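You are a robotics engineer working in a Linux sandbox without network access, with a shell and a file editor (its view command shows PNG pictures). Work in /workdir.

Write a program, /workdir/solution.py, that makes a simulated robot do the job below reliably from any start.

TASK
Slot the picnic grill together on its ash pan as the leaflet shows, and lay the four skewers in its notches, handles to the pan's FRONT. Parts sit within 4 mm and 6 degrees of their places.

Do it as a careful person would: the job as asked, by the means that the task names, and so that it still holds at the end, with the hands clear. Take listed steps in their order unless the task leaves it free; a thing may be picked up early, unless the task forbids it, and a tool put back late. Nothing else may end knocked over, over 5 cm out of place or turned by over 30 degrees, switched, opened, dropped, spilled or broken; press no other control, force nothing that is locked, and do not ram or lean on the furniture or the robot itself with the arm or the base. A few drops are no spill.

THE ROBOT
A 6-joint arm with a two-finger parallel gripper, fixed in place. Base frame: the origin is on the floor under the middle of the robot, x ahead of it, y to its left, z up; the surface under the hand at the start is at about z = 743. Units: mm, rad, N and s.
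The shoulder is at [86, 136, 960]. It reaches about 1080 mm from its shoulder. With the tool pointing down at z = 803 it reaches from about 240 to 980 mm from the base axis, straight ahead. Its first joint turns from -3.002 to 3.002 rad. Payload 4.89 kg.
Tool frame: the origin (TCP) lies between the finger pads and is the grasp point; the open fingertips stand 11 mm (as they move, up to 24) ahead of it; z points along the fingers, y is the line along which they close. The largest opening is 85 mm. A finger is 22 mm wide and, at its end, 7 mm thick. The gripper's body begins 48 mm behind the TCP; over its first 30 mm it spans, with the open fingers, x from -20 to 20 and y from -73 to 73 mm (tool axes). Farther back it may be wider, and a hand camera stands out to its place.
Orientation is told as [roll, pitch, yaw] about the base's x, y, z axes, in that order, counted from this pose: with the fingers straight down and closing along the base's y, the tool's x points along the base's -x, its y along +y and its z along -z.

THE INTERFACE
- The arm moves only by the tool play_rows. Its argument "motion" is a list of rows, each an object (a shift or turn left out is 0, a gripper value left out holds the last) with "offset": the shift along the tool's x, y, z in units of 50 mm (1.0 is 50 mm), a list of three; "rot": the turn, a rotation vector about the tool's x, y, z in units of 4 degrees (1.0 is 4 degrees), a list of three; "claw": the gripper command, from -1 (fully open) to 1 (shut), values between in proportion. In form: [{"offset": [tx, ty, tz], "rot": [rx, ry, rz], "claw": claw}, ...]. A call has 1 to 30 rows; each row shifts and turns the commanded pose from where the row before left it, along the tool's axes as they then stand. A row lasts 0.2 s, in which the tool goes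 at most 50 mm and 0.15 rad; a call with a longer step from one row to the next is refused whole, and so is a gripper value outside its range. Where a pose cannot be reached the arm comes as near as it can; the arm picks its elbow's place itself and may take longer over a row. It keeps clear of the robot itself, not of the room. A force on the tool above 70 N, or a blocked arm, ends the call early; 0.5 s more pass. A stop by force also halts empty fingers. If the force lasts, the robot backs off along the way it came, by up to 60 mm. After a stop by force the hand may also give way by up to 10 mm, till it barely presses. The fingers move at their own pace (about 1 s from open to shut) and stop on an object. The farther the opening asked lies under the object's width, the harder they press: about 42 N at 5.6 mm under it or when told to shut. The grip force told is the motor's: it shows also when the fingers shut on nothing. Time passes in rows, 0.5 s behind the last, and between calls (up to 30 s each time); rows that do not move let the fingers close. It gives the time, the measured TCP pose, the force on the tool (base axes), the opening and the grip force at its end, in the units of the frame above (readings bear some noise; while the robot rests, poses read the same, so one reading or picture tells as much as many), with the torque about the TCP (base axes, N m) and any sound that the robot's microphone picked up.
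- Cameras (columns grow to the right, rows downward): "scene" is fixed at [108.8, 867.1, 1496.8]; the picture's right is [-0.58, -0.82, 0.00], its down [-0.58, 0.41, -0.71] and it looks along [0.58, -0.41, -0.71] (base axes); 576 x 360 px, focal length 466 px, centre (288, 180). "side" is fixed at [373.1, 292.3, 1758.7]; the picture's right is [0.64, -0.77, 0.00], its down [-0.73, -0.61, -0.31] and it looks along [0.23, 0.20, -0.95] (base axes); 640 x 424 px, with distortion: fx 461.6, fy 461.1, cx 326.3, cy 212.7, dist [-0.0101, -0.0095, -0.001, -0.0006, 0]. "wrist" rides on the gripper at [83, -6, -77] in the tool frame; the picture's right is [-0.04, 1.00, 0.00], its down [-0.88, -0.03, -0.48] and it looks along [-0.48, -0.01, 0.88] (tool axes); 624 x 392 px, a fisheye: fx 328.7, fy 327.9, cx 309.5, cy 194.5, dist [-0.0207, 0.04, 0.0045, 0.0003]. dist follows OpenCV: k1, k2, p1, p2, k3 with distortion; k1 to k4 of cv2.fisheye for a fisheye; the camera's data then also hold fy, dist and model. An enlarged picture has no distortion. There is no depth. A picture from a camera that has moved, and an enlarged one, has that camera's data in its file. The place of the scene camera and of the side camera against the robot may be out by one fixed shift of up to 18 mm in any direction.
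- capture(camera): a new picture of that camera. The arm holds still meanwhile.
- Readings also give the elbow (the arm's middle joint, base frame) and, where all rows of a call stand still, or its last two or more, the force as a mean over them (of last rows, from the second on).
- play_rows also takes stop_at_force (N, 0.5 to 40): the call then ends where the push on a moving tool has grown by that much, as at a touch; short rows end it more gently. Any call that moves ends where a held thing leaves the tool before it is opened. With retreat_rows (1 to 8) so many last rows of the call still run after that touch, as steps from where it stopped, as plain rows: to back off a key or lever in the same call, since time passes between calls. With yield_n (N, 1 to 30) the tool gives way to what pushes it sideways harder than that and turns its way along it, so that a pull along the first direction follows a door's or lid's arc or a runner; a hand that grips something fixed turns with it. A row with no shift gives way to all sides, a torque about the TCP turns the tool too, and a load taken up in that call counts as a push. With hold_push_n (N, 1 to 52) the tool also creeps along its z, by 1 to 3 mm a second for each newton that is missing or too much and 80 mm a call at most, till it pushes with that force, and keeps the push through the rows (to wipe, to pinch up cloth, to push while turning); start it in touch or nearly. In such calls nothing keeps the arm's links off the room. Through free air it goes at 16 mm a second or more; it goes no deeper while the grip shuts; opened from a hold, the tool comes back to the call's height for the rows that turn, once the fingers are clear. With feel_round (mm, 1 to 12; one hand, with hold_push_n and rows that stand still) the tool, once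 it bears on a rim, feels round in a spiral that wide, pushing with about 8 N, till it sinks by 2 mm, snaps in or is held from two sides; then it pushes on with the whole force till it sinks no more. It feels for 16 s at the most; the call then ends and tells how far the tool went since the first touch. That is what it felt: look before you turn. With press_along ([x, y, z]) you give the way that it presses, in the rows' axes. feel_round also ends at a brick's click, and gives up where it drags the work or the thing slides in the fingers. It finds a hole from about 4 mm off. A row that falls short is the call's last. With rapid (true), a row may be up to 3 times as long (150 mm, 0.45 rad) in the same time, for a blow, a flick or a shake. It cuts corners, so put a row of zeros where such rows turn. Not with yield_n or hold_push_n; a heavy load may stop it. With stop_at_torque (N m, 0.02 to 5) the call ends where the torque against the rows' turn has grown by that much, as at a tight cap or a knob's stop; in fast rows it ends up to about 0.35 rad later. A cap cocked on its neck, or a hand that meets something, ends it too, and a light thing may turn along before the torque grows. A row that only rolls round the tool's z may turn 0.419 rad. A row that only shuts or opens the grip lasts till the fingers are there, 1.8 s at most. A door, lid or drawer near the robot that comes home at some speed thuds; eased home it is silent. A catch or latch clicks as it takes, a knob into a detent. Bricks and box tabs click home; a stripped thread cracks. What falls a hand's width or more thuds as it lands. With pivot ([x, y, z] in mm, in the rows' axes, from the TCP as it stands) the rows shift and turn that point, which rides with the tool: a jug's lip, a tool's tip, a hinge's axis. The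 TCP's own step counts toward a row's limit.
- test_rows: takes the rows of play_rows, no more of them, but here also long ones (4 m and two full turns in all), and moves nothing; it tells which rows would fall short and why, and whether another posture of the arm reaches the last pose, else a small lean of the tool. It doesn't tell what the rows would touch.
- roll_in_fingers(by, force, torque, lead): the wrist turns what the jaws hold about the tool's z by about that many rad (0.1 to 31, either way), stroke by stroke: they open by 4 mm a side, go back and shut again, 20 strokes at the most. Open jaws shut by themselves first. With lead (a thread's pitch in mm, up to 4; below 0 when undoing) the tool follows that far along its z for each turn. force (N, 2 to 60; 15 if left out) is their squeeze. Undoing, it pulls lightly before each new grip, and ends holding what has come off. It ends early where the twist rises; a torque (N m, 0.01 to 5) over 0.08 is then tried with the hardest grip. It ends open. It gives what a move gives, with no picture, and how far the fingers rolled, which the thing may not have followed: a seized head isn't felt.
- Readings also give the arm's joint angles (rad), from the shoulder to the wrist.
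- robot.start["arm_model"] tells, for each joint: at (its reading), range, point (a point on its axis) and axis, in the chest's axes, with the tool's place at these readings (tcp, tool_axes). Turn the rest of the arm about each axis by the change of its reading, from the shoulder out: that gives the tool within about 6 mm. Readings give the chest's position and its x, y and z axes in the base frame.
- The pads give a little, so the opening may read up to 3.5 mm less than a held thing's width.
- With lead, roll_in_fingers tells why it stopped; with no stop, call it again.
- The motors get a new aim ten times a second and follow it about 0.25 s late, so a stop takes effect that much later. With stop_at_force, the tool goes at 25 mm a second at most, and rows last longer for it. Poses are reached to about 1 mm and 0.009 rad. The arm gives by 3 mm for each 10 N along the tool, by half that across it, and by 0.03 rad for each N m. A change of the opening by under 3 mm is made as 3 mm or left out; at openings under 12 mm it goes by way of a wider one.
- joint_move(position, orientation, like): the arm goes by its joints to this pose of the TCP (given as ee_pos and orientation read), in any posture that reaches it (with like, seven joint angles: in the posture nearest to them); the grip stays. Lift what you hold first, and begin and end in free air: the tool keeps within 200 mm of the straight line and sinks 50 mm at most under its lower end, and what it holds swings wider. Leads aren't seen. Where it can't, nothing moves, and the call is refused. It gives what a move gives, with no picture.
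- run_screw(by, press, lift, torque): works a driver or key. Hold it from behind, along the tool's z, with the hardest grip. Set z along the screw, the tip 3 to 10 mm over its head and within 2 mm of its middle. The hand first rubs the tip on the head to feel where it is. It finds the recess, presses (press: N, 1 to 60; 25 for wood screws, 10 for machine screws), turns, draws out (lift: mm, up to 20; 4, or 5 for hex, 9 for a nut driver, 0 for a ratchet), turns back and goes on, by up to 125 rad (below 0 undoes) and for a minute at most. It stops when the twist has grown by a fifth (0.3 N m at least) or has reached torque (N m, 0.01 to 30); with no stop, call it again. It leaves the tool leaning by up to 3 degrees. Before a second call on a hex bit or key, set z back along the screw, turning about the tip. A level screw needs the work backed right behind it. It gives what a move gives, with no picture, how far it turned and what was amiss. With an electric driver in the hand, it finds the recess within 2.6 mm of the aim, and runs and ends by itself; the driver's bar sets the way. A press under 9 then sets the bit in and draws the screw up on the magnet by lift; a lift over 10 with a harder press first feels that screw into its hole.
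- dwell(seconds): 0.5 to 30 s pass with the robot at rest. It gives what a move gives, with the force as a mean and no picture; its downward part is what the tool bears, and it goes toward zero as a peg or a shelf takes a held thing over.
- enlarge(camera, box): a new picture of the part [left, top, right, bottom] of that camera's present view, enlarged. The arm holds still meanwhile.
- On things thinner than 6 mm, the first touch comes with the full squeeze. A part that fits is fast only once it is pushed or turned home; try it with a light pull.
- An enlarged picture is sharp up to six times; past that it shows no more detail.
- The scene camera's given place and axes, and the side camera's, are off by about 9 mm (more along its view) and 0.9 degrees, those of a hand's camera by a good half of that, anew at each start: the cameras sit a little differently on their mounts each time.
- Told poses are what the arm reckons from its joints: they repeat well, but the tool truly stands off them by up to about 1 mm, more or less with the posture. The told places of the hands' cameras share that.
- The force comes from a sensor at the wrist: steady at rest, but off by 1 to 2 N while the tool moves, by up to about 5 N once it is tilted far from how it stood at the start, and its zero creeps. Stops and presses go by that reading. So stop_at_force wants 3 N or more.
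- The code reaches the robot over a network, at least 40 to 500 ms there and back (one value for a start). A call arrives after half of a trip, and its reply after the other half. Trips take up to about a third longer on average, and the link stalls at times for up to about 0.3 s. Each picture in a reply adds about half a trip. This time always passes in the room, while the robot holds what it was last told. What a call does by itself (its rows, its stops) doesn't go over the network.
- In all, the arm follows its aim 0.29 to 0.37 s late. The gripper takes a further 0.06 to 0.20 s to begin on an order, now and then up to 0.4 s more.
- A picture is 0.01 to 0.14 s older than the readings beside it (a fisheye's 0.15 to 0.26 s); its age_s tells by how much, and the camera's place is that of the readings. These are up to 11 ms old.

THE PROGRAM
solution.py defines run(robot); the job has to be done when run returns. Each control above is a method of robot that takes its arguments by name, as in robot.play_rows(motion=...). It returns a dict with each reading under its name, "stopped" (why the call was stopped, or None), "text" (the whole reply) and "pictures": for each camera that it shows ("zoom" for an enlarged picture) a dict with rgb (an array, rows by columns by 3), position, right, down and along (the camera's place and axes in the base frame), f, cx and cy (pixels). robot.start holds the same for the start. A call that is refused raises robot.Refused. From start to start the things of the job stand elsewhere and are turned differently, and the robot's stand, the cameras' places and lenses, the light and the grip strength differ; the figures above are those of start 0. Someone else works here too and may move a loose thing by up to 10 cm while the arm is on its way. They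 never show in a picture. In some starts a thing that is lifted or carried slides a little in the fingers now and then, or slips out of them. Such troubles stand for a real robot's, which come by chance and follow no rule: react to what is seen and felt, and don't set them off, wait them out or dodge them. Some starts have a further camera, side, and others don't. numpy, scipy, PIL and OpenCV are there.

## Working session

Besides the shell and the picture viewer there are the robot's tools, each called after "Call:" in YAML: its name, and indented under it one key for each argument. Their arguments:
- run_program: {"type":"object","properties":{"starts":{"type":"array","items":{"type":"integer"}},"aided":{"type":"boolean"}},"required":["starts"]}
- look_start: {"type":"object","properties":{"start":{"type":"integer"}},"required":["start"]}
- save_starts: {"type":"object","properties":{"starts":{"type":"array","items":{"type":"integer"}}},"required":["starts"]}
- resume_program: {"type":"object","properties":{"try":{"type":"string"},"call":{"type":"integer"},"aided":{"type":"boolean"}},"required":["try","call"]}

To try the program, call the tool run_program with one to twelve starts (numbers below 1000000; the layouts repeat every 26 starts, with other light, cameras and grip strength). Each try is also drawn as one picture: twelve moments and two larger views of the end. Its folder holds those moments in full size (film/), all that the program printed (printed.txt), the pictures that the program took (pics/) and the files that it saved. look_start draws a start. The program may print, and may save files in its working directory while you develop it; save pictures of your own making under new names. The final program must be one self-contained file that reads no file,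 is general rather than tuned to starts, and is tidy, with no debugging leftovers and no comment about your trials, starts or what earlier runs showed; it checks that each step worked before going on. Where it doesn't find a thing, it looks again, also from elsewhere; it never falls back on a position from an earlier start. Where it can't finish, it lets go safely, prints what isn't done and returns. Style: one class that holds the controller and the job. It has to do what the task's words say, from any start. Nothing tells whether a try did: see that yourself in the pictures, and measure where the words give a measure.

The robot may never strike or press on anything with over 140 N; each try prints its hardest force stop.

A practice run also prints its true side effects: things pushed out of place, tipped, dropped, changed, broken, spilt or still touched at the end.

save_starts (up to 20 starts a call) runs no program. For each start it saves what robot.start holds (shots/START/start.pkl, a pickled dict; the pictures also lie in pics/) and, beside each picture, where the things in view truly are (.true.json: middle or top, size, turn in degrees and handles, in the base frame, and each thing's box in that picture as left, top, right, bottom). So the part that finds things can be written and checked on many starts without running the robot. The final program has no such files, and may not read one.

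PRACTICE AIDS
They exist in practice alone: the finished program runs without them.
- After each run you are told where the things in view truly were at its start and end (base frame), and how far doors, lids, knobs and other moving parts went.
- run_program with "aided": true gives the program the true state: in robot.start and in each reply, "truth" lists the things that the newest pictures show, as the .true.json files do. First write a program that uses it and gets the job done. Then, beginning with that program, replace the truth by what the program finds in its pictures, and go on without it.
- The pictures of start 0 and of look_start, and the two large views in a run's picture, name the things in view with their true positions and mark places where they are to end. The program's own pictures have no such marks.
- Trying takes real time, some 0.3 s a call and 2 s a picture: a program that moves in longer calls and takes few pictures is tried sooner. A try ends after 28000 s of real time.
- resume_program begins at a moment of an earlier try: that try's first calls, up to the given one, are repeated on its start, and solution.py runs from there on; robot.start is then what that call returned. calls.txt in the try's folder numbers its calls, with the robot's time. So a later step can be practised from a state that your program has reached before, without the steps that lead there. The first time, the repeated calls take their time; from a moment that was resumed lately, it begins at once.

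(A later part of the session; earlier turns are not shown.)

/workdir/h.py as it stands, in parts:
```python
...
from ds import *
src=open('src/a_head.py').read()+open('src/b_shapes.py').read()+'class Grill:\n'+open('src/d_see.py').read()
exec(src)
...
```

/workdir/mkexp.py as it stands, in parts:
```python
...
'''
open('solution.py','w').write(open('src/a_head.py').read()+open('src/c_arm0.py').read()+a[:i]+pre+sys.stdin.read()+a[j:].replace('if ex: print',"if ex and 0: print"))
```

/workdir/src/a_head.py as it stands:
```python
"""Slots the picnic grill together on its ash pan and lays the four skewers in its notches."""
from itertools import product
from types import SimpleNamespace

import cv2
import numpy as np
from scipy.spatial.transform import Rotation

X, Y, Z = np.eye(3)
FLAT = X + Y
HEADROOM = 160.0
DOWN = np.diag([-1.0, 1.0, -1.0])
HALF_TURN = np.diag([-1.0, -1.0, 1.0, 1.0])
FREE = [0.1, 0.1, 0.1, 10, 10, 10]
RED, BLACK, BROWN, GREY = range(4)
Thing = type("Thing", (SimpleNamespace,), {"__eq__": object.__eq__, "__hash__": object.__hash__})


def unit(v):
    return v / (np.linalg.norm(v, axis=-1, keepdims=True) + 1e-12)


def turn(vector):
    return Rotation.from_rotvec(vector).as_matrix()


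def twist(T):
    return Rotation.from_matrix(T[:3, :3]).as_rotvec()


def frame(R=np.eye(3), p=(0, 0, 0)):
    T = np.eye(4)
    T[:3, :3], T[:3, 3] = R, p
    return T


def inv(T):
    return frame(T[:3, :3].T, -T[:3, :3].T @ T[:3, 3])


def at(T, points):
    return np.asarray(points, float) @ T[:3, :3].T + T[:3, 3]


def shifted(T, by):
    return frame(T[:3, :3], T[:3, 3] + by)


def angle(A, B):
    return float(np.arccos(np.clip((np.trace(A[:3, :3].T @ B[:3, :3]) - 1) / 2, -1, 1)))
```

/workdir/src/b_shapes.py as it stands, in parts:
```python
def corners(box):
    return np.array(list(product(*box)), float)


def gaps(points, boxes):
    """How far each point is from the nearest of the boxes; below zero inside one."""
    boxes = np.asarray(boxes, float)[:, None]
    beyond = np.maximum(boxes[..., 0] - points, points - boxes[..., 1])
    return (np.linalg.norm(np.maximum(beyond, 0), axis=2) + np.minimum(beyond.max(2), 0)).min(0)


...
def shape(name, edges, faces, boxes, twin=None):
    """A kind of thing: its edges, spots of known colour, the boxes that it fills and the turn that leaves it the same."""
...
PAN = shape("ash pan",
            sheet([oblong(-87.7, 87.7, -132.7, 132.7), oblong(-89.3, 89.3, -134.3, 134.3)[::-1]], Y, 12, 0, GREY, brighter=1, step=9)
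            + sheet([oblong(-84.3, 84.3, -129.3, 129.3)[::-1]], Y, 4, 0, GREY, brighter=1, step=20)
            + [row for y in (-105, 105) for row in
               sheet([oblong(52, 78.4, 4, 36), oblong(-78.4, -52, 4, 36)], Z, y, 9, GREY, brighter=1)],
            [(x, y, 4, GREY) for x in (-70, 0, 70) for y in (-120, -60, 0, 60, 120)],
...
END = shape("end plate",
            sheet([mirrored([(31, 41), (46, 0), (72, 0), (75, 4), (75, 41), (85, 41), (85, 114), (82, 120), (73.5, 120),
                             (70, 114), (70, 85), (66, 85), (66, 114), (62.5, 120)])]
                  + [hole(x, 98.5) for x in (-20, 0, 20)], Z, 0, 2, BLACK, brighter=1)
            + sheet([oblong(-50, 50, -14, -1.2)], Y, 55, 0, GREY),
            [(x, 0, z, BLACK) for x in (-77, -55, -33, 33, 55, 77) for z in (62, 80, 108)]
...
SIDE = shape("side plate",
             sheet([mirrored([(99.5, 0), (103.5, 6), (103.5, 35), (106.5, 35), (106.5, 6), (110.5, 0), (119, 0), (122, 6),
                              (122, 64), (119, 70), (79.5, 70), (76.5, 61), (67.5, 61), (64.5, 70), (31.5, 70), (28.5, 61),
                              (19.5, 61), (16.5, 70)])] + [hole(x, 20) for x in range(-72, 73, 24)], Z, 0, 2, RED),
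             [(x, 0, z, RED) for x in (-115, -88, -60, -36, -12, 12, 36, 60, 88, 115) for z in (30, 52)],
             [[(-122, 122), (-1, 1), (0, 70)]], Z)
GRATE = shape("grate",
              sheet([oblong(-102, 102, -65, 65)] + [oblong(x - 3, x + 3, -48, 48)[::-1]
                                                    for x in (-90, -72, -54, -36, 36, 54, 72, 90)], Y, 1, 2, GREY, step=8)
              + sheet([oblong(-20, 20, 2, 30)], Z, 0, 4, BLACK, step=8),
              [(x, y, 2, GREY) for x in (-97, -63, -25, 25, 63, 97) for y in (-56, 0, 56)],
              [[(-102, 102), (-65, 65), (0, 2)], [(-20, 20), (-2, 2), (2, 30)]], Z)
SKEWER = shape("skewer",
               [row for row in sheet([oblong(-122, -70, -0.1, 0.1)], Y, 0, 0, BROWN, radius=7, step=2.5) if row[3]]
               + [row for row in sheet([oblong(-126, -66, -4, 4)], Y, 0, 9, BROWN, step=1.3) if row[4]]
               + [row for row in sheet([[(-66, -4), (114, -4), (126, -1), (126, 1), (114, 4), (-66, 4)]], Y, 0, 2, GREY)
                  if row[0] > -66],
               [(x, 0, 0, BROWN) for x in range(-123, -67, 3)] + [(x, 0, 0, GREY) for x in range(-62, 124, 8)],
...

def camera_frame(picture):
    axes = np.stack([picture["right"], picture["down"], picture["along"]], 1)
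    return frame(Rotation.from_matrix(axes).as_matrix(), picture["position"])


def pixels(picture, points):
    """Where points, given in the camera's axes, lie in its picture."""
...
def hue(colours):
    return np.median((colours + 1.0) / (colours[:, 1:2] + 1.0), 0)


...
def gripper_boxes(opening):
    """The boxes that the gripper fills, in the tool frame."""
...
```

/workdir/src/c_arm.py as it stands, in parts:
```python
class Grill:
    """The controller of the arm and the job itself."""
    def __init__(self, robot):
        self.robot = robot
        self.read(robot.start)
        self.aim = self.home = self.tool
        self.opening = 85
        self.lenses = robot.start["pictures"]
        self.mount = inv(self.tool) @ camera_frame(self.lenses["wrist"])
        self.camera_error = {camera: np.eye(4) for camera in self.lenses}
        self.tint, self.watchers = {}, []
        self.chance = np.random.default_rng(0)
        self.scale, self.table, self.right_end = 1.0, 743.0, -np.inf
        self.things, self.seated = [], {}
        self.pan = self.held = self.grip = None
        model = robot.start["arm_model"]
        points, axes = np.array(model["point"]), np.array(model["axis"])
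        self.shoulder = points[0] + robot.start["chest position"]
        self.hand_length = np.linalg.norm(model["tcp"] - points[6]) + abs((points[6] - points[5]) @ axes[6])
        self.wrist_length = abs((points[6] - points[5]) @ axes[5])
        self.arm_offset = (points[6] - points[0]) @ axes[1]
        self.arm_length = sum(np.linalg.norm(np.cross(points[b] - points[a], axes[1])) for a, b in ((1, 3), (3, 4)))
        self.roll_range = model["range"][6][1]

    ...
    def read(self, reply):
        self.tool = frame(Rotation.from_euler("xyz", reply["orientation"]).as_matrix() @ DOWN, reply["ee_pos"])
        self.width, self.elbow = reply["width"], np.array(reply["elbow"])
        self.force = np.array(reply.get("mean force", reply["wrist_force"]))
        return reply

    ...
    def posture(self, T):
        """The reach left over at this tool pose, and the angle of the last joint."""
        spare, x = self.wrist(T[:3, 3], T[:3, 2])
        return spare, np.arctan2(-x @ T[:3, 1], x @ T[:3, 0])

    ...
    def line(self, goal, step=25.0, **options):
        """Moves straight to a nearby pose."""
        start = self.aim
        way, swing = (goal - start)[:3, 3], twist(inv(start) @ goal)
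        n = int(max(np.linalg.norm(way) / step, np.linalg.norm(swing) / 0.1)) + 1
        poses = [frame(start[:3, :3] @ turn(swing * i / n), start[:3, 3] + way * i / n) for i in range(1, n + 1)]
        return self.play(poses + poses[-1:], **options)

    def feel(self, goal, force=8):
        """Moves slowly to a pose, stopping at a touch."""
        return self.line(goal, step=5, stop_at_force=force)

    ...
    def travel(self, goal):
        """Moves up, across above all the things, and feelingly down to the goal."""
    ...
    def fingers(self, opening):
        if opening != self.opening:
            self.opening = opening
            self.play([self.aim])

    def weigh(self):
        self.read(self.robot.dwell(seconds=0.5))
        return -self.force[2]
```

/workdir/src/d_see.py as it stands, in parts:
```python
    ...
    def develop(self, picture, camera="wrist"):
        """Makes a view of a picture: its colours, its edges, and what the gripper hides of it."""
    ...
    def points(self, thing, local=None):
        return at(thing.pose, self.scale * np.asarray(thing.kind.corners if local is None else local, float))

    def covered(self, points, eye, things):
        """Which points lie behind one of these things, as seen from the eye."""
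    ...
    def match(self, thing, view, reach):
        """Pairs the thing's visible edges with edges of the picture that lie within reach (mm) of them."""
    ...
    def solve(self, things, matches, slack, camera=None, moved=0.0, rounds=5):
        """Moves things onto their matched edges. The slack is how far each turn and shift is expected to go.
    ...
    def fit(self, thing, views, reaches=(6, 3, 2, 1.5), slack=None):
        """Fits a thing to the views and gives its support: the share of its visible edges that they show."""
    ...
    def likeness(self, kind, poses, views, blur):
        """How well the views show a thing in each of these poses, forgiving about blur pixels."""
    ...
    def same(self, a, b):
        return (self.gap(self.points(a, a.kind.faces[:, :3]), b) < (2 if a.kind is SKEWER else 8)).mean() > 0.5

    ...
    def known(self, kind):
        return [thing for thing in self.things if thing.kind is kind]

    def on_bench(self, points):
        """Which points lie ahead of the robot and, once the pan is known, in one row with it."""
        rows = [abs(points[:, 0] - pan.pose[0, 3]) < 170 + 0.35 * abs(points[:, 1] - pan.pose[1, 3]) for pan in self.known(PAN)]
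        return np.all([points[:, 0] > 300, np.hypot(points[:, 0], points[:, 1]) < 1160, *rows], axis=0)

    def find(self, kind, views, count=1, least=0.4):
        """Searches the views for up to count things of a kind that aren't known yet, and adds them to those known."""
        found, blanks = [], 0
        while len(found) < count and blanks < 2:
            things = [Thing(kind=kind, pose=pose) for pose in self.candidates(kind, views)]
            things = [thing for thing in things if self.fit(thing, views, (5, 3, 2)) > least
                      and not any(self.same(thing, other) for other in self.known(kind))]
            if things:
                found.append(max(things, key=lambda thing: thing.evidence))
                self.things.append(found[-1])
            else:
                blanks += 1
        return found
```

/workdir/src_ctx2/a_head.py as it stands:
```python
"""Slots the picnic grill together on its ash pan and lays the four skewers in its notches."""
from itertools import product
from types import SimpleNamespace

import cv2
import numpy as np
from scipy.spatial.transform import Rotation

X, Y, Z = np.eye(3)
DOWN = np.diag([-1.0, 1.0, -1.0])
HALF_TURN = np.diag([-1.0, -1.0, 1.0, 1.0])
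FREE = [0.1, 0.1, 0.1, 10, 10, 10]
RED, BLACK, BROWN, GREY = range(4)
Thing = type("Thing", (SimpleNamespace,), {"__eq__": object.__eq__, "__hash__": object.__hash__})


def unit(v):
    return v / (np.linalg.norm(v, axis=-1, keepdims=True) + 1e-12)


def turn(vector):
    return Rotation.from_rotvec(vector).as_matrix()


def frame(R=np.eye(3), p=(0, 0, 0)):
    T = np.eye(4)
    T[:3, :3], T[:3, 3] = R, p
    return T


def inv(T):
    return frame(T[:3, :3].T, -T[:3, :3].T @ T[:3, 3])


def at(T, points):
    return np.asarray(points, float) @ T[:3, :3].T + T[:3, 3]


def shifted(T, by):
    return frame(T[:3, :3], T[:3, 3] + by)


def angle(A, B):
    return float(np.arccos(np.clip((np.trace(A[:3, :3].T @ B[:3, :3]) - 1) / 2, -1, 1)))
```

```bash
cd /workdir && cat >> src/b_shapes.py <<'E'
E
python3 - <<'E'
p='/workdir/src/b_shapes.py'; a=open(p).read()
a=a.replace('''

def camera_frame(''','''
# The leaflet's steps: where the parts of each kind sit on the pan, whose x runs from its FRONT to its back.
SEATS = {END: [frame(p=(0, 105, 4)), HALF_TURN @ frame(p=(0, 105, 4))],
         SIDE: [frame(turn(Z * np.pi / 2), (x, 0, 54)) for x in (68, -68)],
         GRATE: [frame(turn(Z * np.pi / 2), (0, 0, 59))],
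         SKEWER: [frame(p=(-22, y, 116)) for y in (72, 24, -24, -72)]}
RISE = {END: 50, SIDE: 88, GRATE: 85, SKEWER: 35}
COUNT = {PAN: 1, **{kind: len(seats) for kind, seats in SEATS.items()}}
CONVINCING = {PAN: 0.5, END: 0.42, SIDE: 0.42, GRATE: 0.45, SKEWER: 0.52}


def camera_frame(''')
open(p,'w').write('\n'+a)
p='/workdir/src/d_see.py'; a=open(p).read()
a=a.replace('''        rows = [abs(points[:, 0] - pan.pose[0, 3]) < 170 + 0.35 * abs(points[:, 1] - pan.pose[1, 3]) for pan in self.known(PAN)]
''','''        rows = [abs(points[:, 0] - pan.pose[0, 3]) < 220 + 0.25 * abs(points[:, 1] - pan.pose[1, 3]) for pan in self.known(PAN)]
''')
open(p,'w').write('\n'+a+'\n')
E
cat > src/e_look.py <<'E'

    # ------------------------------------------------------------------ looking round

    def shoot(self, points, camera="wrist"):
        """A view of these points, enlarged."""
        lens = self.lenses[camera]
        size = np.array(lens["rgb"].shape[1::-1])
        told = self.tool @ self.mount if camera == "wrist" else camera_frame(lens)
        uv = pixels(lens, at(inv(told @ self.camera_error[camera]), points))
        low = np.clip(uv.min(0) - 15, 0, size - 80)
        high = np.clip(uv.max(0) + 15, low + 80, size)
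        reply = self.robot.enlarge(camera=camera, box=[int(v) for v in (*low, *high)])
        return self.develop(reply["pictures"]["zoom"], camera)

    def stand(self, eye, target, floor):
        """A tool pose that puts the hand's camera at the eye, or as near as may be, looking at the target."""
        sight, outline, roll = unit(self.mount[:3, :3] @ [0, -0.1, 1]), self.outline(), self.posture(self.tool)[1]
        for _ in range(40):
            R = Rotation.align_vectors([unit(target - eye)], [sight])[0].as_matrix()
            options = []
            for axes in R @ turn(np.outer(np.radians(range(0, 360, 10)), sight)):
                pose, lean = frame(axes, eye - axes @ self.mount[:3, 3]), np.arccos(-axes[2, 2])
                pose[2, 3] += max(0, self.table + floor - at(pose, outline)[:, 2].min())
                if lean < 0.9 and self.spare(pose) > 15:
                    options.append((3 * lean ** 2 + 0.3 * abs(self.posture(pose)[1] - roll), pose))
            if options:
                return min(options, key=lambda option: option[0])[1]
            eye = eye + 20 * unit(self.shoulder + 520 * unit((target - self.shoulder) * FLAT + 100 * Y) + 200 * Z - eye)
        raise RuntimeError("there is no place to look from")

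    def look(self, points, *offsets, floor=HEADROOM + 15):
        """Views of the points from the hand, with its camera at these offsets from their middle."""
        middle, views = (points.min(0) + points.max(0)) / 2, []
        for offset in offsets:
            self.travel(self.stand(middle + offset, middle, floor))
            if not self.held:
                self.fingers(85)
            views.append(self.shoot(points))
        return views

    def region(self, spot, half):
        return corners([(spot[0] - half, spot[0] + half), (spot[1] - half, spot[1] + half), (self.table + 20, self.table + 50)])

    def colours_at(self, view, points):
        uv = pixels(view.lens, at(inv(self.eye(view)), points)).astype(np.float32)
        return cv2.remap(view.lens["rgb"], uv[None], None, cv2.INTER_LINEAR, borderMode=cv2.BORDER_REPLICATE)[0]

    def calibrate(self, spot):
        """Measures the hand camera's true place, the kit's scale and the table's height on the grate at this spot."""
        views = self.look(self.region(spot, 105), (-140, 0, 360), (0, 150, 170), (40, 0, 220), (-150, -30, 160), floor=70)
        grate, matches = None, []
        for view in views:
            self.things = []
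            for found in self.find(GRATE, [view], 1, 0.4):
                grate = grate or found
                if found.pose[:3, 0] @ grate.pose[:3, 0] < 0:
                    found.pose = found.pose @ HALF_TURN
                self.fit(found, [view])
                matches += [SimpleNamespace(**{**vars(match), "thing": grate}) for match in found.matches]
        if len(matches) >= 3:
            self.things = [grate]
            self.solve([grate], matches, FREE, "wrist", rounds=25)
            if self.fit(grate, views, ()) > 0.7 and abs(self.scale - 1) < 0.15:
                self.table = grate.pose[2, 3] - BOARD * self.scale
                self.right_end = grate.pose[1, 3]
                self.tint["wrist"] = hue(self.colours_at(views[0], self.points(grate, GRATE.faces[:, :3])))
                return True
        self.things, self.scale, self.camera_error["wrist"] = [], 1.0, np.eye(4)
        return False

    def enlist(self, camera):
        """Measures a fixed camera's true place on the known things, so that it can watch what the hand holds."""
        groups = [self.known(PAN), self.known(GRATE), self.known(END) + self.known(SIDE)]
        pairs = [(thing, view) for group in groups if group
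                 for view in [self.shoot(np.vstack([self.points(thing) for thing in group]), camera)] for thing in group]
        told, best = pairs[0][1].told, np.eye(4)
        for blur, spread in ((12, 1.0), (8, 0.4), (5, 0.15), (3, 0.05)):
            errors = np.tile(np.eye(4), (3000, 1, 1))
            errors[1:, :3, :3] = turn(self.chance.normal(0, 0.012 * spread, (2999, 3)))
            errors[1:, :3, 3] = self.chance.normal(0, 14 * spread, (2999, 3))
            errors = errors @ best
            best = errors[sum(self.likeness(thing.kind, told @ errors @ inv(told) @ thing.pose, [view], blur)
                              for thing, view in pairs).argmax()]
        self.camera_error[camera], moved = inv(best), 0.0
        for reach in (5, 4, 3, 2, 2):
            matches = [match for thing, view in pairs if (match := self.match(thing, view, reach))]
            moved = self.solve(self.things, matches, [1e-6] * 6, camera, moved)
        if sum(match.close.sum() for match in matches) > 0.35 * sum(len(match.seen) for match in matches) + 20:
            self.watchers.append(camera)

    def missing(self, kind):
        return COUNT[kind] - len(self.known(kind))

    def search(self, kinds, hint, patience=12):
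        """Looks for the missing things of these kinds: at the hint first, then farther and farther from it."""
        grid = corners([(480, 640, 800), range(-200, 901, 180), [self.table]])
        grid = grid[self.on_bench(grid) & (grid[:, 1] > self.right_end - 120)]
        for spot in [hint, *sorted(grid, key=lambda spot: np.linalg.norm((spot - hint) * (2, 1, 0)))][:patience]:
            if not any(self.missing(kind) for kind in kinds):
                break
            views = self.look(self.region(spot, 140), (-20, -170, 290), (-190, 0, 300), (0, 120, 310))
            for kind in kinds:
                self.find(kind, views, self.missing(kind), CONVINCING[kind])

    def survey(self):
        """Finds the things of the job."""
        for x in (660, 580, 740):
            views = [self.look(self.region((x, y), 280), (-140, 0, 480))[0] for y in (600, 300, 0)]
            grates = self.find(GRATE, views[1:], 1, 0.3)
            if grates and self.calibrate(grates[0].pose[:3, 3]):
                break
        else:
            raise RuntimeError("the grate wasn't found")
        spot = grate = self.things[0].pose[:3, 3]
        for kinds in ([PAN], [SIDE, END]):
            spot = spot + 330 * Y
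            for rough in self.find(kinds[0], views, 1, 0.25):
                self.things.remove(rough)
                spot = rough.pose[:3, 3] + (END in kinds) * 70 * Y
            self.search(kinds, spot, 4 if self.pan else 12)
            if not self.known(PAN):
                raise RuntimeError("the ash pan wasn't found")
            self.pan = self.known(PAN)[0]
        self.search([SKEWER], grate + 150 * unit(self.pan.pose[:3, 3] - grate), 3)
        self.find_front()
        self.travel(self.home)
        for camera in sorted(self.lenses.keys() - {"wrist"}):
            self.enlist(camera)

    def find_front(self):
        """Turns the pan's frame so that its x points away from the lettered wall."""
        if self.pan.pose[0, 0] < 0:
            self.pan.pose = self.pan.pose @ HALF_TURN
        wall = self.points(self.pan, corners([[-89.5], np.linspace(-54, 54, 216), np.linspace(4.5, 9, 4)]))
        for offset in ((-170, 0, 190), (-200, 60, 170), (-140, -60, 200)):
            view, = self.look(wall, self.pan.pose[:3, :3] @ offset, floor=80)
            light = self.colours_at(view, wall).mean(1).reshape(3, -1, 4)
            left, middle, right = abs(np.diff(light, axis=1)).mean((1, 2))
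            if middle > left + right:
                return
        self.pan.pose = self.pan.pose @ HALF_TURN

    def confirm(self, thing, views):
        """Fits a known thing to new views. One that they don't show is forgotten."""
        before, least = thing.pose, CONVINCING[thing.kind] - 0.08
        for reaches in ((4, 3, 2, 1.5), (12, 8, 5, 3, 2, 1.5)):
            if self.fit(thing, views, reaches) > least and not any(
                    self.same(thing, other) for other in self.known(thing.kind) if other is not thing):
                return True
            thing.pose = before
        self.forget(thing)
        return False

    def forget(self, thing):
        self.things.remove(thing)
        self.last_seen[thing.kind] = self.points(thing, thing.kind.middle)

    def locate(self, thing):
        """Looks closely at a thing from both of its sides. Tells whether it is still there."""
        across = unit(np.cross(Z, thing.pose[:3, 0]))
        across *= 1 if across[1] > 0 else -1
        views = self.look(self.points(thing), 250 * Z - 130 * across - 40 * X, 260 * Z + 80 * across - 40 * X)
        return self.confirm(thing, views)

    def inspect(self, kind):
        """Looks at the grill: where the pan is now, and the things of this kind that are on it."""
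        before = self.pan.pose
        on_pan = [thing for thing in self.things if thing is not self.pan and thing is not self.held
                  and (abs(at(inv(before), self.points(thing, thing.kind.middle))[:2]) < self.scale * np.array([90, 125])).all()]
        grill = self.points(self.pan, corners([(-140, 100), (-135, 135), (0, 110)]))
        views = self.look(grill, (-170, -90, 320), (-60, 110, 330))
        if not self.confirm(self.pan, views):
            self.search([PAN], before[:3, 3])
            if not self.known(PAN):
                raise RuntimeError("the ash pan can't be seen any more")
            self.pan = self.known(PAN)[0]
            self.pan.pose = min((self.pan.pose @ twin for twin in PAN.twins), key=lambda pose: angle(pose, before))
        for thing in on_pan:
            thing.pose = self.pan.pose @ inv(before) @ thing.pose
        for thing in on_pan:
            if thing.kind is kind:
                self.confirm(thing, views)

    def showing(self, thing):
        """Tool poses near the present one in which a fixed camera has a good sight of the held thing; the best first."""
        options, middle, outline = [], self.points(thing, thing.kind.middle), self.outline()
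        for camera, yaw, lean in product(self.watchers, (0, -0.5, 0.5, -1, 1), (0, -0.25, 0.25, -0.5, 0.5)):
            R = turn(Z * yaw) @ turn(thing.pose[:3, 0] * lean)
            pose = frame(R, middle - R @ middle) @ self.tool
            if yaw or lean:
                pose[2, 3] += max(0, self.table + HEADROOM - at(pose, outline)[:, 2].min())
            ray = unit(self.lenses[camera]["position"] - middle)
            facing = abs(ray @ R @ thing.pose[:3, 1])
            wrist = at(pose, -self.hand_length * Z)
            arm = np.vstack([np.linspace(at(pose, -150 * Z), wrist, 4), np.linspace(wrist, self.elbow, 8)]) - middle
            beside = np.linalg.norm(np.cross(arm, ray), axis=1).min()
            if self.spare(pose) > 15 and pose[0, 2] > -0.55:
                cost = abs(yaw) + abs(lean) + 8 * max(0, 0.45 - facing) + max(0, 130 - beside) / 40
                options.append((cost, camera, pose))
        return [option[1:] for option in sorted(options, key=lambda option: option[0])]

    def check_grip(self):
        """Measures how the held thing sits in the fingers now."""
        thing = self.held
        for camera, pose in self.showing(thing)[:9:3]:
            if angle(pose, self.tool) > 0.05 and not self.travel(pose):
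                return
            views = [self.shoot(self.points(thing), camera)]
            if thing.kind in (GRATE, SKEWER):
                views.append(self.shoot(self.points(thing)))
            expected = thing.pose = self.tool @ inv(self.grip)
            fits = []
            for swing, drop in product((0, -0.12, 0.12, -0.3, 0.3, -0.55, 0.55), (0, 9, 18)):
                thing.pose = shifted(self.tool @ frame(turn(Y * swing)), -drop * Z) @ inv(self.grip)
                thing.pose = shifted(thing.pose, self.tool[:3, 1] * self.tool[2, 1] * drop)
                self.fit(thing, views, (8, 5, 3, 2), [0.003, 0.15, 0.003, 10, 0.3, 10])
                fits.append((thing.evidence, thing.support, thing.pose))
            _, support, thing.pose = max(fits, key=lambda fit: fit[0])
            if support > 0.35:
                if np.linalg.norm(self.points(thing) - at(expected, self.scale * thing.kind.corners), axis=1).max() > 2.5:
                    slide = inv(self.tool) @ thing.pose @ self.grip
                    self.grip = self.grip @ inv(frame(turn(twist(slide) * Y), slide[:3, 3] * (X + Z)))
                return
E
cat > src/f_job.py <<'E'

    # ------------------------------------------------------------------ choosing a grip

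    def grips(self, thing):
        """The ways to hold a thing, each with its cost, the thing's pose once held, and the tool's pose in the thing's frame."""
        s, kind, ways = self.scale, thing.kind, []
        if kind is SKEWER:
            spots = ((-85, 14, 27, 0), (-85, 14, 19, 0.4), (-110, 14, 23, 1.5), (-20, 8, 15, 2))
            for (x, width, opening, cost), tilt, roll, depth in product(spots, STEPS * 0.15, STEPS * 0.15, (11, 7, 4)):
                R = turn(X * roll) @ turn(Y * tilt) @ DOWN
                cost += 2 * tilt ** 2 + (2 if width > 10 else 50) * roll ** 2 + (11 - depth) ** 2 / 50
                ways.append((cost, thing.pose, frame(R, x * s * X - (24 - depth) * R[:, 2]), width * s, opening * s))
        elif kind is GRATE:
            for tilt in STEPS * 0.15:
                R = turn(Y * tilt) @ DOWN
                ways.append((3 * tilt ** 2, thing.pose, frame(R, (2 * s + 3 + abs(R[2]) @ (11, 0, 24)) * Z), 4 * s, 24))
        else:
            top, lean = s * kind.corners[:, 2].max(), np.arctan2(thing.pose[2, 1], thing.pose[2, 2])
            for to in (0, -0.045, 0.045, -0.09, 0.09) if abs(lean) < 0.17 else [lean]:
                pose = thing.pose @ frame(turn(X * (to - lean)))
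                for x, depth, tilt in product(STEPS * 10, (28, 20, 13, 7), STEPS * 0.18):
                    cost = (x / 22) ** 2 + tilt ** 2 + (28 - depth) / 20 + 100 * min(to ** 2, 0.01) + 20 * (to - lean) ** 2
                    opening = 22 + 2 * top * abs(to - lean)
                    ways.append((cost, pose, frame(turn(Y * tilt) @ DOWN, (x, 0, top - depth)), 2 * s, opening))
        return [SimpleNamespace(cost=cost, pose=pose, grip=grip @ spin, width=width, opening=opening)
                for cost, pose, grip, width, opening in sorted(ways, key=lambda way: way[0]) for spin in (np.eye(4), HALF_TURN)]

    def room(self, tool, opening, cloud):
        """How far the open hand stays from these points at a tool pose and on its way there from above."""
        boxes = gripper_boxes(opening) + [CAMERA_BOX]
        cloud = cloud[np.linalg.norm(cloud - tool[:3, 3], axis=1) < 260]
        poses = [tool, tool @ frame(p=-25 * Z)] + [shifted(tool @ BACK, rise * Z) for rise in (0, 35, 70, 105)]
        return min(gaps(at(inv(pose), cloud), boxes).min(initial=99) for pose in poses)

    def way_out(self, thing, way):
        """The direction in which a thing is lifted from its place."""
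        return -(way.pose @ way.grip)[:3, 2] if thing.kind is SKEWER else way.pose[:3, 2]

    def plan(self, thing, goals):
        """The best way to hold a thing and bring it to one of the goals (cost, pose), or None."""
        others = [other for other in self.things if other is not thing]
        cloud = np.vstack([self.points(other, other.kind.cloud) for other in others])
        own = self.points(thing, thing.kind.cloud)
        floor = self.table + (BOARD * self.scale + 2 if own[:, 2].min() > self.table + 6 else 1)
        best = SimpleNamespace(cost=25.0, goal=None)
        for way in self.grips(thing):
            if way.cost + min(cost for cost, _ in goals) >= best.cost:
                break
            tool, out = way.pose @ way.grip, self.way_out(thing, way)
            spare = self.spare(tool, shifted(tool, 30 * out))
            if spare < 2 or min(at(tool, corners(box))[:, 2].min() for box in gripper_boxes(way.width) + [CAMERA_BOX]) < floor:
                continue
            for cost, goal in goals:
                end = goal @ way.grip
                left = self.spare(end, shifted(end, RISE[thing.kind] * Z))
                cost += way.cost + 6 / spare + 12 / max(left, 1e-3) + 0.05 * abs(self.posture(end)[1])
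                if cost >= best.cost or min(tool[0, 2], end[0, 2]) < -0.55 or self.room(tool, way.opening, own) < 2:
                    continue
                for pose in (tool, end):
                    if cost < best.cost:
                        cost += 8 / np.clip(self.room(pose, way.opening, cloud), 1e-3, 12) - 8 / 12
                if cost < best.cost:
                    edges = self.points(thing, thing.kind.edges[:, :3]) + 3 * out
                    cost += 3 * (thing.kind is SKEWER and self.covered(edges, 1e6 * out, others).any())
                if cost < best.cost:
                    best = SimpleNamespace(**{**vars(way), "cost": cost, "goal": goal, "thing": thing})
        return None if best.goal is None else best

    # ------------------------------------------------------------------ handling

    def take(self, plan):
        """Closes the fingers on a thing. Tells whether they hold it."""
        tool = plan.pose @ plan.grip
        self.fingers(plan.opening)
        if not self.travel(tool @ BACK):
            return False
        self.aim = self.tool
        self.feel(tool)
        off = (inv(tool) @ self.tool)[:3, 3]
        if np.linalg.norm(off) < 9:
            self.line(self.tool)
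            self.unladen = self.weigh()
            self.fingers(0)
            if 0.5 * plan.width < self.width < plan.width + 2.5:
                self.held, self.grip = plan.thing, plan.grip @ frame(p=off * (X + Z))
                return True
        self.let_go(plan.opening)
        return False

    def let_go(self, opening):
        self.held = None
        self.fingers(opening)
        self.line(self.aim @ BACK, step=10)

    def lift(self, plan):
        """Lifts the held thing clear of its place. Tells whether it came."""
        rest, out = self.aim, self.way_out(plan.thing, plan)
        if plan.thing.kind is GRATE:
            away = plan.pose[:3, 1] * np.sign(plan.pose[:3, 1] @ (plan.pose - self.pan.pose)[:3, 3])
            while self.line(shifted(rest, 9 * Z), step=2) and self.weigh() - self.unladen > 6.5 * self.scale ** 2:
                self.line(rest, step=2)
                if np.linalg.norm((rest - plan.pose @ plan.grip)[:3, 3]) > 30:
                    return False
                rest = self.ease_out(rest, away)
        return self.feel(shifted(rest, 35 * out), 25)

    def ease_out(self, rest, away):
        """Draws the grate slowly from under the skewer rails, bearing on it so that the board stays. Gives the new rest."""
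        slack = self.force @ away
        self.line(shifted(rest, -20 * Z), step=2)
        for _ in range(4):
            self.line(shifted(self.aim, away * np.clip(0.3 * (20 + self.force @ away - slack), 0, 6)), step=1)
            self.read(self.robot.dwell(seconds=15))
        rest = shifted(rest, away * (away @ (self.tool - rest)[:3, 3]))
        self.line(rest, step=2)
        return rest

    def put(self, plan):
        """Carries the held thing to its seat and lowers it in. Tells whether it got to the bottom."""
        kind, seat = plan.thing.kind, inv(self.pan.pose) @ plan.goal
        for nudge in ((0, 0, 0), (0, 0, 0), (2.5, 0, 0), (-2.5, 0, 0), (0, 2.5, 0), (0, -2.5, 0)):
            goal = self.pan.pose @ seat @ frame(p=nudge)
            if self.travel(shifted(goal, (RISE[kind] + 20) * Z) @ self.grip):
                self.check_grip()
            above = shifted(goal, RISE[kind] * Z) @ self.grip
            if self.held and angle(above, self.tool) > 0.2:
                self.travel(above)
            if not self.held:
                return False
            self.aim = self.tool
            self.feel(above)
            self.aim = self.tool
            self.line(above)
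            self.feel(shifted(goal, (0 if kind is SKEWER else -5) * Z) @ self.grip)
            if not self.held:
                return False
            if (self.tool - goal @ self.grip)[2, 3] < 7:
                return True
            self.feel(above, 25)
        return False

    def move(self, plan):
        """Brings a thing to its seat; one that won't go in is put back."""
        if self.take(plan):
            if self.lift(plan) and not self.put(plan) and self.held:
                self.travel(shifted(plan.pose, 35 * self.way_out(plan.thing, plan)) @ self.grip)
                self.feel(plan.pose @ self.grip)
            if not self.held:
                self.forget(plan.thing)
            self.let_go(plan.opening)

    def draw_rack(self, far):
        """Draws the rack a little nearer by a plate that stands in it, for a plate that is out of reach."""
        for plate in self.known(END):
            toward = plate.pose[:3, 1] * FLAT * np.sign(plate.pose[:3, 1] @ (self.shoulder - plate.pose[:3, 3]))
            if plate is not far and np.linalg.norm((plate.pose - far.pose)[:3, 3]) < 100 and self.drawn < 35:
                plan = self.plan(plate, [(0, shifted(plate.pose, 15 * toward))])
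                if plan and self.take(plan):
                    self.line(shifted(self.aim, 15 * toward), step=1, stop_at_force=25)
                    self.drawn += 15
                    self.let_go(plan.opening)

    # ------------------------------------------------------------------ the job

    def seats(self, kind):
        return [self.pan.pose @ frame(seat[:3, :3], self.scale * seat[:3, 3]) for seat in SEATS[kind]]

    def sits(self, thing, seat):
        return any(np.linalg.norm((thing.pose - seat)[:3, 3] * (1, 1, 0.7)) < 3.2 and angle(thing.pose @ twin, seat) < 0.09
                   for twin in thing.kind.twins)

    def free_seats(self, kind):
        return [seat for seat in self.seats(kind) if not any(self.sits(thing, seat) for thing in self.known(kind))]

    def loose(self, kind):
        return [thing for thing in self.known(kind) if not any(self.sits(thing, seat) for seat in self.seats(kind))]

    def fetch(self, kind):
        """Makes one attempt at bringing a loose thing of this kind to a free seat."""
        goals = [(0.3 * rank, seat @ twin) for rank, seat in enumerate(self.free_seats(kind))
                 for twin in kind.twins if twin[2, 2] > 0]
        if kind is END:
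            goals += [(8, goal @ HALF_TURN) for _, goal in goals]
        if self.missing(kind):
            self.search([kind], self.last_seen.get(kind, self.pan.pose[:3, 3]), 3 if self.loose(kind) else 12)
        if not self.loose(kind):
            return
        if kind is END:
            thing = max(self.loose(kind), key=lambda plate: np.linalg.norm(plate.pose[:3, 3] - self.shoulder))
        else:
            thing = min(self.loose(kind), key=lambda thing: getattr(self.plan(thing, goals), "cost", 99) + thing.tries)
        thing.tries += 1
        if self.locate(thing):
            plan = self.plan(thing, goals)
            if plan:
                self.move(plan)
            elif kind is END:
                self.draw_rack(thing)

    def job(self):
        steps = list(SEATS)
        try:
            self.survey()
            for kind in SEATS:
                for _ in range(COUNT[kind] + 6):
                    if self.free_seats(kind):
                        self.fetch(kind)
                        self.inspect(kind)
                if self.free_seats(kind):
                    raise RuntimeError(f"{len(self.free_seats(kind))} {kind.name}(s) couldn't be seated")
                steps.remove(kind)
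            print("The grill is built and the four skewers lie in its notches.")
        except (RuntimeError, self.robot.Refused) as trouble:
            if self.held:
                self.feel(shifted(self.tool, (self.table - self.points(self.held)[:, 2].min()) * Z))
                self.let_go(30)
            print(f"Not done: {', '.join(kind.name for kind in steps)}; {trouble}.")


def run(robot):
    Grill(robot).job()
E
python3 - <<'E'
p='/workdir/src/a_head.py'; a=open(p).read()
a=a.replace('''HEADROOM = 160.0
''','''STEPS = np.arange(-5, 6)
HEADROOM = 160.0
BOARD = 8.5
CAMERA_BOX = [(40, 115), (-36, 36), (-115, -62)]
''').replace('''FREE =''','''BACK = np.array([[1, 0, 0, 0], [0, 1, 0, 0], [0, 0, 1, -55], [0, 0, 0, 1.0]])
FREE =''')
open(p,'w').write(a)
p='/workdir/src/c_arm.py'; a=open(p).read()
a=a.replace("self.things, self.seated = [], {}","self.things, self.last_seen = [], {}\n        self.unladen = self.drawn = 0.0")
open(p,'w').write(a)
p='/workdir/src/d_see.py'; a=open(p).read()
a=a.replace("Thing(kind=kind, pose=pose)","Thing(kind=kind, pose=pose, tries=0)")
open(p,'w').write(a)
E
cat > src/z_debug.py <<'E'


# ---- practice only
import pickle, time, traceback
LOG = open("log.txt", "w", buffering=1)
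STATE = Thing(t=0, n=0, calls=0, truth=[], depth=0, quiet=0, reply={})
def log(*a):
    print(f"{STATE.t:.0f}#{STATE.calls}", *a, file=LOG)
def fm(v, d=1):
    return "[" + " ".join(f"{x:.{d}f}" for x in v) + "]"
def terr(g, th):
    c = g.points(th, th.kind.middle)
    l = [t for t in STATE.truth if {'skewer': 'flat skewer'}.get(th.kind.name, th.kind.name) in t['name']]
    o = f"{th.kind.name[:3]} s{getattr(th, 'support', 0):.2f} t{np.degrees(np.arccos(np.clip(th.pose[2, 2], -1, 1))):.0f}"
    if not l: return o + " @" + fm(c, 0)
    t = min(l, key=lambda t: np.linalg.norm(c - t['centre'])); per = 360 if th.kind in (END, SKEWER) else 180
    dy = (np.degrees(np.arctan2(th.pose[1, 0], th.pose[0, 0])) - t['yaw'] - (90 if th.kind in (PAN, SKEWER) else 0) + per / 2) % per - per / 2
    return o + f"/{t['tilt']} e{fm(c - t['centre'])} y{dy:.1f}"
def wrap(name, after=None, quiet=False):
    f = getattr(Grill, name)
    def w(g, *a, **k):
        t0 = time.process_time(); r = f(g, *a, **k); dt = time.process_time() - t0
        try: m = after(g, r, *a)
        except Exception as e: m = "dbgerr " + repr(e)
        if m is not None: log(name, m, f"cpu{dt:.0f}" if dt > 8 else "")
        return r
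    setattr(Grill, name, w)
def dump(g, view, points, camera="wrist"):
    STATE.n += 1
    lens = dict(view.lens); lens["rgb"] = cv2.imencode(".png", lens["rgb"])[1]
    st = {k: v for k, v in vars(g).items() if k not in ("robot", "lenses", "things", "pan", "held", "last_seen", "chance")}
    pickle.dump(dict(lens=lens, camera=camera, state=st, truth=STATE.truth, call=STATE.calls,
                     lenses={c: {k: v for k, v in l.items() if k != "rgb"} for c, l in g.lenses.items()},
                     things=[(t.kind.name, t.pose, t is g.held) for t in g.things]), open(f"v{STATE.n:03d}.pkl", "wb"))
def seat_err(g, th):
    E = min((inv(s) @ th.pose @ tw for s in g.seats(th.kind) for tw in th.kind.twins), key=lambda E: np.linalg.norm(E[:3, 3]) + angle(E, np.eye(4)))
    return f"seat{fm(E[:3, 3])} a{np.degrees(angle(E, np.eye(4))):.1f}" if np.linalg.norm(E[:3, 3]) < 50 else ""
wrap("shoot", dump)
wrap("find", lambda g, r, kind, views, *a: f"v{STATE.n} {kind.name} " + "; ".join(terr(g, t) for t in r))
wrap("calibrate", lambda g, r, *a: f"{r} scale {g.scale:.3f} table {g.table:.1f} " + "; ".join(terr(g, t) for t in g.things)
     + str([(round(t['size'][0] / 270, 3), t['foot_top_z'][0]) for t in STATE.truth if 'ash' in t['name']]))
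wrap("enlist", lambda g, r, c: f"v{STATE.n} {c} {c in g.watchers} {fm(g.camera_error[c][:3, 3])} {fm(np.degrees(twist(g.camera_error[c])))}")
wrap("find_front", lambda g, r: f"v{STATE.n} {fm(g.pan.pose[:3, 0], 2)} {fm(g.pan.pose[:3, 3])}")
wrap("confirm", lambda g, r, th, v: f"v{STATE.n} {r} {terr(g, th)} {seat_err(g, th) if th.kind is not PAN else ''}")
wrap("take", lambda g, r, p: f"{p.thing.kind.name} {r} cost {p.cost:.1f} G{fm(p.grip[:3, 3], 0)} z{fm(p.grip[:3, 2], 2)} open {p.opening:.0f} spare {g.spare(p.pose @ p.grip):.0f} "
     f"off{fm((inv(p.pose @ p.grip) @ g.tool)[:3, 3])} w{g.width} g{STATE.reply.get('gripper_force')} F{fm(g.force)}")
wrap("lift", lambda g, r, p: f"{r} F{fm(g.force)} unl {g.unladen:.1f}" if not r or p.thing.kind is GRATE else None)
wrap("ease_out", lambda g, r, *a: fm(r[:3, 3]))
wrap("weigh", lambda g, r: f"{r:.1f}" if g.held else None)
wrap("plan", lambda g, r, th, *a: None if r else f"NONE {terr(g, th)}")
wrap("check_grip", lambda g, r: f"v{STATE.n} " + (f"{terr(g, g.held)} G{fm(g.grip[:3, 3])} z{fm(g.grip[:3, 2], 2)}" if g.held else "lost"))
wrap("put", lambda g, r, p: f"{r} left{fm((g.tool - p.goal @ g.grip)[:3, 3])} F{fm(g.force)} held {bool(g.held)}")
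wrap("travel", lambda g, r, goal, *a: None if r else f"STOP {fm((g.tool - goal)[:3, 3], 0)} F{fm(g.force)}")
wrap("feel", lambda g, r, goal, *a: None if r or np.linalg.norm((g.tool - goal)[:3, 3]) < 9 else f"STOP {fm((g.tool - goal)[:3, 3], 0)} F{fm(g.force)} M{STATE.reply.get('moment')}")
for name in ("draw_rack",):
    wrap(name, lambda g, r, *a: str(r))
KNOWN = ('t', 'ee_pos', 'orientation', 'wrist_force', 'moment', 'width', 'gripper_force', 'joint angles', 'elbow', 'chest position', 'chest axes', 'mean force', "joints allow a turn about the tool's z of", 'stops so far')
def run(robot):
    class W:
        start, Refused = robot.start, robot.Refused
        def __getattr__(s, n):
            def call(**k):
                o = getattr(robot, n)(**k); STATE.calls += 1
                STATE.t = o.get('t', STATE.t)
                if o.get('truth') and n == 'enlarge': STATE.truth = o['truth']
                if n != 'enlarge':
                    STATE.reply = o
                    ex = [l[:110] for l in o['text'].split('\n') if l.split(':')[0] not in KNOWN and "row's line" not in l]
                    if ex: log('!!', ex, o['ee_pos'])
                return o
            return call
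    g = Grill(W())
    try: g.job()
    except Exception: log(traceback.format_exc()); print(traceback.format_exc()[-600:])
    if robot.start.get('truth'):
        pickle.dump(STATE.truth, open("end.pkl", "wb"))
    log("END cpu", round(time.process_time()))
E
cat > mk.py <<'E'
import sys
s=''.join(open(f'src/{n}.py').read() for n in ('a_head','b_shapes','c_arm','d_see','e_look','f_job'))
import re
s=re.sub(r'\n{4,}','\n\n\n',s); s=re.sub(r'\n\n\n(    (def|#))',r'\n\n\1',s)
open('clean.py','w').write(s)
if 'clean' not in sys.argv: s+=open('src/z_debug.py').read()
for a in sys.argv[1:]:
    if a.endswith('.py'): s+=open(a).read()
open('solution.py','w').write(s); compile(s,'solution.py','exec')
E
python3 mk.py && wc -l clean.py && python3 -c "import clean"; python3 -m pyflakes clean.py 2>&1 | head
```

```text
1029 clean.py
python3.13: No module named pyflakes
```

Call:
run_program:
  starts: [2,13]
  aided: true

```text
start 2: the program ran to its end; ended at 99 s after 49 calls; force stops 0; side effects: none; picture: runs/013_start2/film.png
truly, at the start (base frame, mm): steel ash pan middle [553.0, 339.0, 761.0], turned -84.0 degrees; black end plate middle [514.0, 738.0, 813.0], turned 4.0 degrees; red side plate middle [523.0, 609.0, 788.0], turned -176.0 degrees; black end plate middle [519.0, 672.0, 813.0], turned 4.0 degrees; red side plate middle [528.0, 543.0, 788.0], turned -176.0 degrees; fire grate middle [537.0, -42.0, 767.0], turned 174.0 degrees; flat skewer middle [557.0, 141.0, 767.0], turned -96.0 degrees; flat skewer middle [553.0, 108.0, 767.0], turned -96.0 degrees; flat skewer middle [550.0, 75.0, 767.0], turned -96.0 degrees; flat skewer middle [546.0, 42.0, 767.0], turned -96.0 degrees; plate rack middle [521.0, 645.0, 760.0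], turned -86.0 degrees
truly, at the end (base frame, mm): steel ash pan middle [553.0, 339.0, 761.0], turned -84.0 degrees; black end plate middle [514.0, 738.0, 813.0], turned 4.0 degrees; red side plate middle [523.0, 609.0, 788.0], turned -176.0 degrees; black end plate middle [519.0, 672.0, 813.0], turned 4.0 degrees; red side plate middle [528.0, 543.0, 788.0], turned -176.0 degrees; fire grate middle [537.0, -42.0, 767.0], turned 174.0 degrees; flat skewer middle [557.0, 141.0, 767.0], turned -96.0 degrees; flat skewer middle [553.0, 108.0, 767.0], turned -96.0 degrees; flat skewer middle [550.0, 75.0, 767.0], turned -96.0 degrees; flat skewer middle [546.0, 42.0, 767.0], turned -96.0 degrees; plate rack middle [521.0, 645.0, 760.0], turned -86.0 degrees
   ~~~~~~~~~~~^^^^^^^^
  File "solution.py", line 1051, in w
    t0 = time.process_time(); r = f(g, *a, **k); dt = time.process_time() - t0
                                  ~^^^^^^^^^^^^
  File "solution.py", line 672, in enlist
    moved = self.solve(self.things, matches, [1e-6] * 6, camera, moved)
  File "solution.py", line 438, in solve
    loose = {None: [1e-6] * 7, "wrist": [0.012] * 3 + [4] * 3 + [0.1], "scene": [0.02] * 3 + [20] * 3 + [1e-6]}[camera]
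            ~~~~~~~~~~~~~~~~~~~~~~~~~~~~~~~~~~~~~~~~~~~~~~~~~~~~~~~~~~~~~~~~~~~~~~~~~~~~~~~~~~~~~~~~~~~~~~~~~~~^^^^^^^^
KeyError: 'side'

start 13: the program ran to its end; ended at 90 s after 49 calls; force stops 0; side effects: none; picture: runs/013_start13/film.png
truly, at the start (base frame, mm): steel ash pan middle [590.0, 359.0, 748.0], turned -82.0 degrees; black end plate middle [532.0, 751.0, 800.0], turned 13.0 degrees; red side plate middle [562.0, 626.0, 775.0], turned -5.0 degrees; black end plate middle [547.0, 687.0, 800.0], turned 13.0 degrees; red side plate middle [576.0, 562.0, 775.0], turned -167.0 degrees; fire grate middle [579.0, -43.0, 754.0], turned 170.0 degrees; flat skewer middle [609.0, 134.0, 753.0], turned -100.0 degrees; flat skewer middle [611.0, 102.0, 753.0], turned -99.0 degrees; flat skewer middle [604.0, 66.0, 753.0], turned -104.0 degrees; flat skewer middle [593.0, 38.0, 753.0], turned -100.0 degrees; skewer board middle [590.0, 23.0, 741.0], turned -100.0 degrees
truly, at the end (base frame, mm): steel ash pan middle [590.0, 359.0, 748.0], turned -82.0 degrees; black end plate middle [532.0, 751.0, 800.0], turned 13.0 degrees; red side plate middle [562.0, 626.0, 775.0], turned -5.0 degrees; black end plate middle [547.0, 687.0, 800.0], turned 13.0 degrees; red side plate middle [576.0, 562.0, 775.0], turned -167.0 degrees; fire grate middle [579.0, -43.0, 754.0], turned 170.0 degrees; flat skewer middle [609.0, 134.0, 753.0], turned -100.0 degrees; flat skewer middle [611.0, 102.0, 753.0], turned -99.0 degrees; flat skewer middle [604.0, 66.0, 753.0], turned -104.0 degrees; flat skewer middle [593.0, 38.0, 753.0], turned -100.0 degrees; skewer board middle [590.0, 23.0, 741.0], turned -100.0 degrees
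   ~~~~~~~~~~~^^^^^^^^
  File "solution.py", line 1051, in w
    t0 = time.process_time(); r = f(g, *a, **k); dt = time.process_time() - t0
                                  ~^^^^^^^^^^^^
  File "solution.py", line 672, in enlist
    moved = self.solve(self.things, matches, [1e-6] * 6, camera, moved)
  File "solution.py", line 438, in solve
    loose = {None: [1e-6] * 7, "wrist": [0.012] * 3 + [4] * 3 + [0.1], "scene": [0.02] * 3 + [20] * 3 + [1e-6]}[camera]
            ~~~~~~~~~~~~~~~~~~~~~~~~~~~~~~~~~~~~~~~~~~~~~~~~~~~~~~~~~~~~~~~~~~~~~~~~~~~~~~~~~~~~~~~~~~~~~~~~~~~^^^^^^^^
KeyError: 'side'
```

```bash
cd /workdir && wc -l src/*.py | tr '\n' ' '; python3 - <<'E'
p='/workdir/src/d_see.py'; a=open(p).read()
a=a.replace('''[0.1], "scene": [0.02] * 3 + [20] * 3 + [1e-6]}[camera]''','''[0.1]}.get(camera, [0.02] * 3 + [20] * 3 + [1e-6])''')
open(p,'w').write(a)
E
python3 mk.py; for s in 2 13; do grep -v '^ ' runs/013_start$s/log.txt; done
```

```text
   56 src/a_head.py   103 src/aided.py   133 src/b_shapes.py   135 src/c_arm.py   158 src/c_arm0.py   266 src/d_see.py   223 src/e_look.py   221 src/f_job.py    77 src/z_debug.py  1372 total 10#6 find v3 grate gra s0.87 t1/0 e[5.0 2.5 3.4] y0.3 
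36#19 find v7 grate gra s0.95 t0/0 e[2.6 1.9 6.7] y0.2 
36#19 find v7 grate gra s0.90 t1/0 e[2.9 -2.8 3.6] y0.4 
36#19 find v7 grate gra s0.93 t0/0 e[-1.3 -5.7 1.7] y0.1 
36#19 find v7 grate gra s0.89 t0/0 e[1.1 1.5 4.3] y0.4 
36#19 calibrate True scale 1.018 table 743.5 gra s0.95 t0/0 e[-0.7 -1.1 0.5] y0.5[(1.015, 743.0)] 
36#19 find v7 ash pan ash s0.56 t0/0 e[0.2 -1.3 0.8] y0.5 
51#26 find v10 ash pan ash s0.71 t0/0 e[0.3 -0.5 0.7] y0.7 
51#26 find v10 side plate sid s0.70 t0/0 e[-1.6 -0.9 -1.6] y0.2 
66#32 find v13 side plate sid s0.73 t0/0 e[0.8 -0.5 -0.5] y0.2; sid s0.69 t0/0 e[0.6 -0.4 -0.4] y0.2 
66#32 find v13 end plate end s0.69 t1/1 e[0.2 -0.3 -1.1] y0.2; end s0.64 t1/1 e[0.4 -0.3 -0.7] y0.2 
82#38 find v16 skewer ske s0.80 t0/0 e[-0.8 -0.8 0.4] y0.1; ske s0.75 t0/0 e[-0.2 -1.4 0.9] y0.1; ske s0.75 t0/0 e[-0.3 -1.0 0.7] y0.1; ske s0.71 t0/0 e[-0.7 -1.2 0.8] y0.1 
92#41 find_front v17 [0.99 0.12 -0.00] [553.3 338.5 743.4] 
97#46 enlist v20 scene True [-14.1 0.6 8.4] [0.0 0.3 1.1] 
97#49 Traceback (most recent call last):
KeyError: 'side'

97#49 END cpu 15
10#6 find v3 grate gra s0.86 t4/0 e[0.3 -4.9 -15.9] y0.3 
30#19 find v7 grate gra s0.92 t1/0 e[3.2 -6.0 -12.4] y0.3 
30#19 find v7 grate gra s0.90 t1/0 e[-4.1 -11.3 -11.8] y0.0 
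30#19 find v7 grate gra s0.93 t1/0 e[-6.7 1.8 -15.7] y0.5 
30#19 find v7 grate gra s0.90 t0/0 e[10.7 -2.6 -11.0] y0.1 
30#19 calibrate True scale 1.004 table 729.8 gra s0.96 t0/0 e[0.1 0.5 -0.6] y0.1[(1.007, 730.0)] 
30#19 find v7 ash pan ash s0.51 t0/0 e[0.2 -1.3 -0.1] y-0.7 
43#26 find v10 ash pan ash s0.65 t0/0 e[-0.3 -0.1 -0.0] y-0.6 
43#26 find v10 side plate sid s0.56 t0/0 e[1.3 -0.1 -2.9] y-0.8 
57#32 find v13 side plate sid s0.51 t0/0 e[-0.7 0.9 -0.7] y-0.8; sid s0.42 t8/0 e[-1.8 5.5 -0.6] y-0.2 
57#32 find v13 end plate end s0.70 t1/1 e[0.5 0.7 -1.0] y-0.1; end s0.64 t1/1 e[1.1 0.4 -0.6] y-0.0 
76#38 find v16 skewer ske s0.84 t0/0 e[-0.8 0.6 0.5] y0.2; ske s0.77 t0/0 e[0.0 -0.2 0.3] y-0.0; ske s0.76 t0/0 e[-0.4 0.2 0.3] y-0.2; ske s0.73 t0/0 e[-0.1 0.3 0.2] y0.1 
85#41 find_front v17 [0.99 0.13 -0.00] [589.7 358.9 729.9] 
88#46 enlist v20 scene True [1.1 11.1 10.6] [0.1 0.1 -0.0] 
88#49 Traceback (most recent call last):
KeyError: 'side'

88#49 END cpu 15
```

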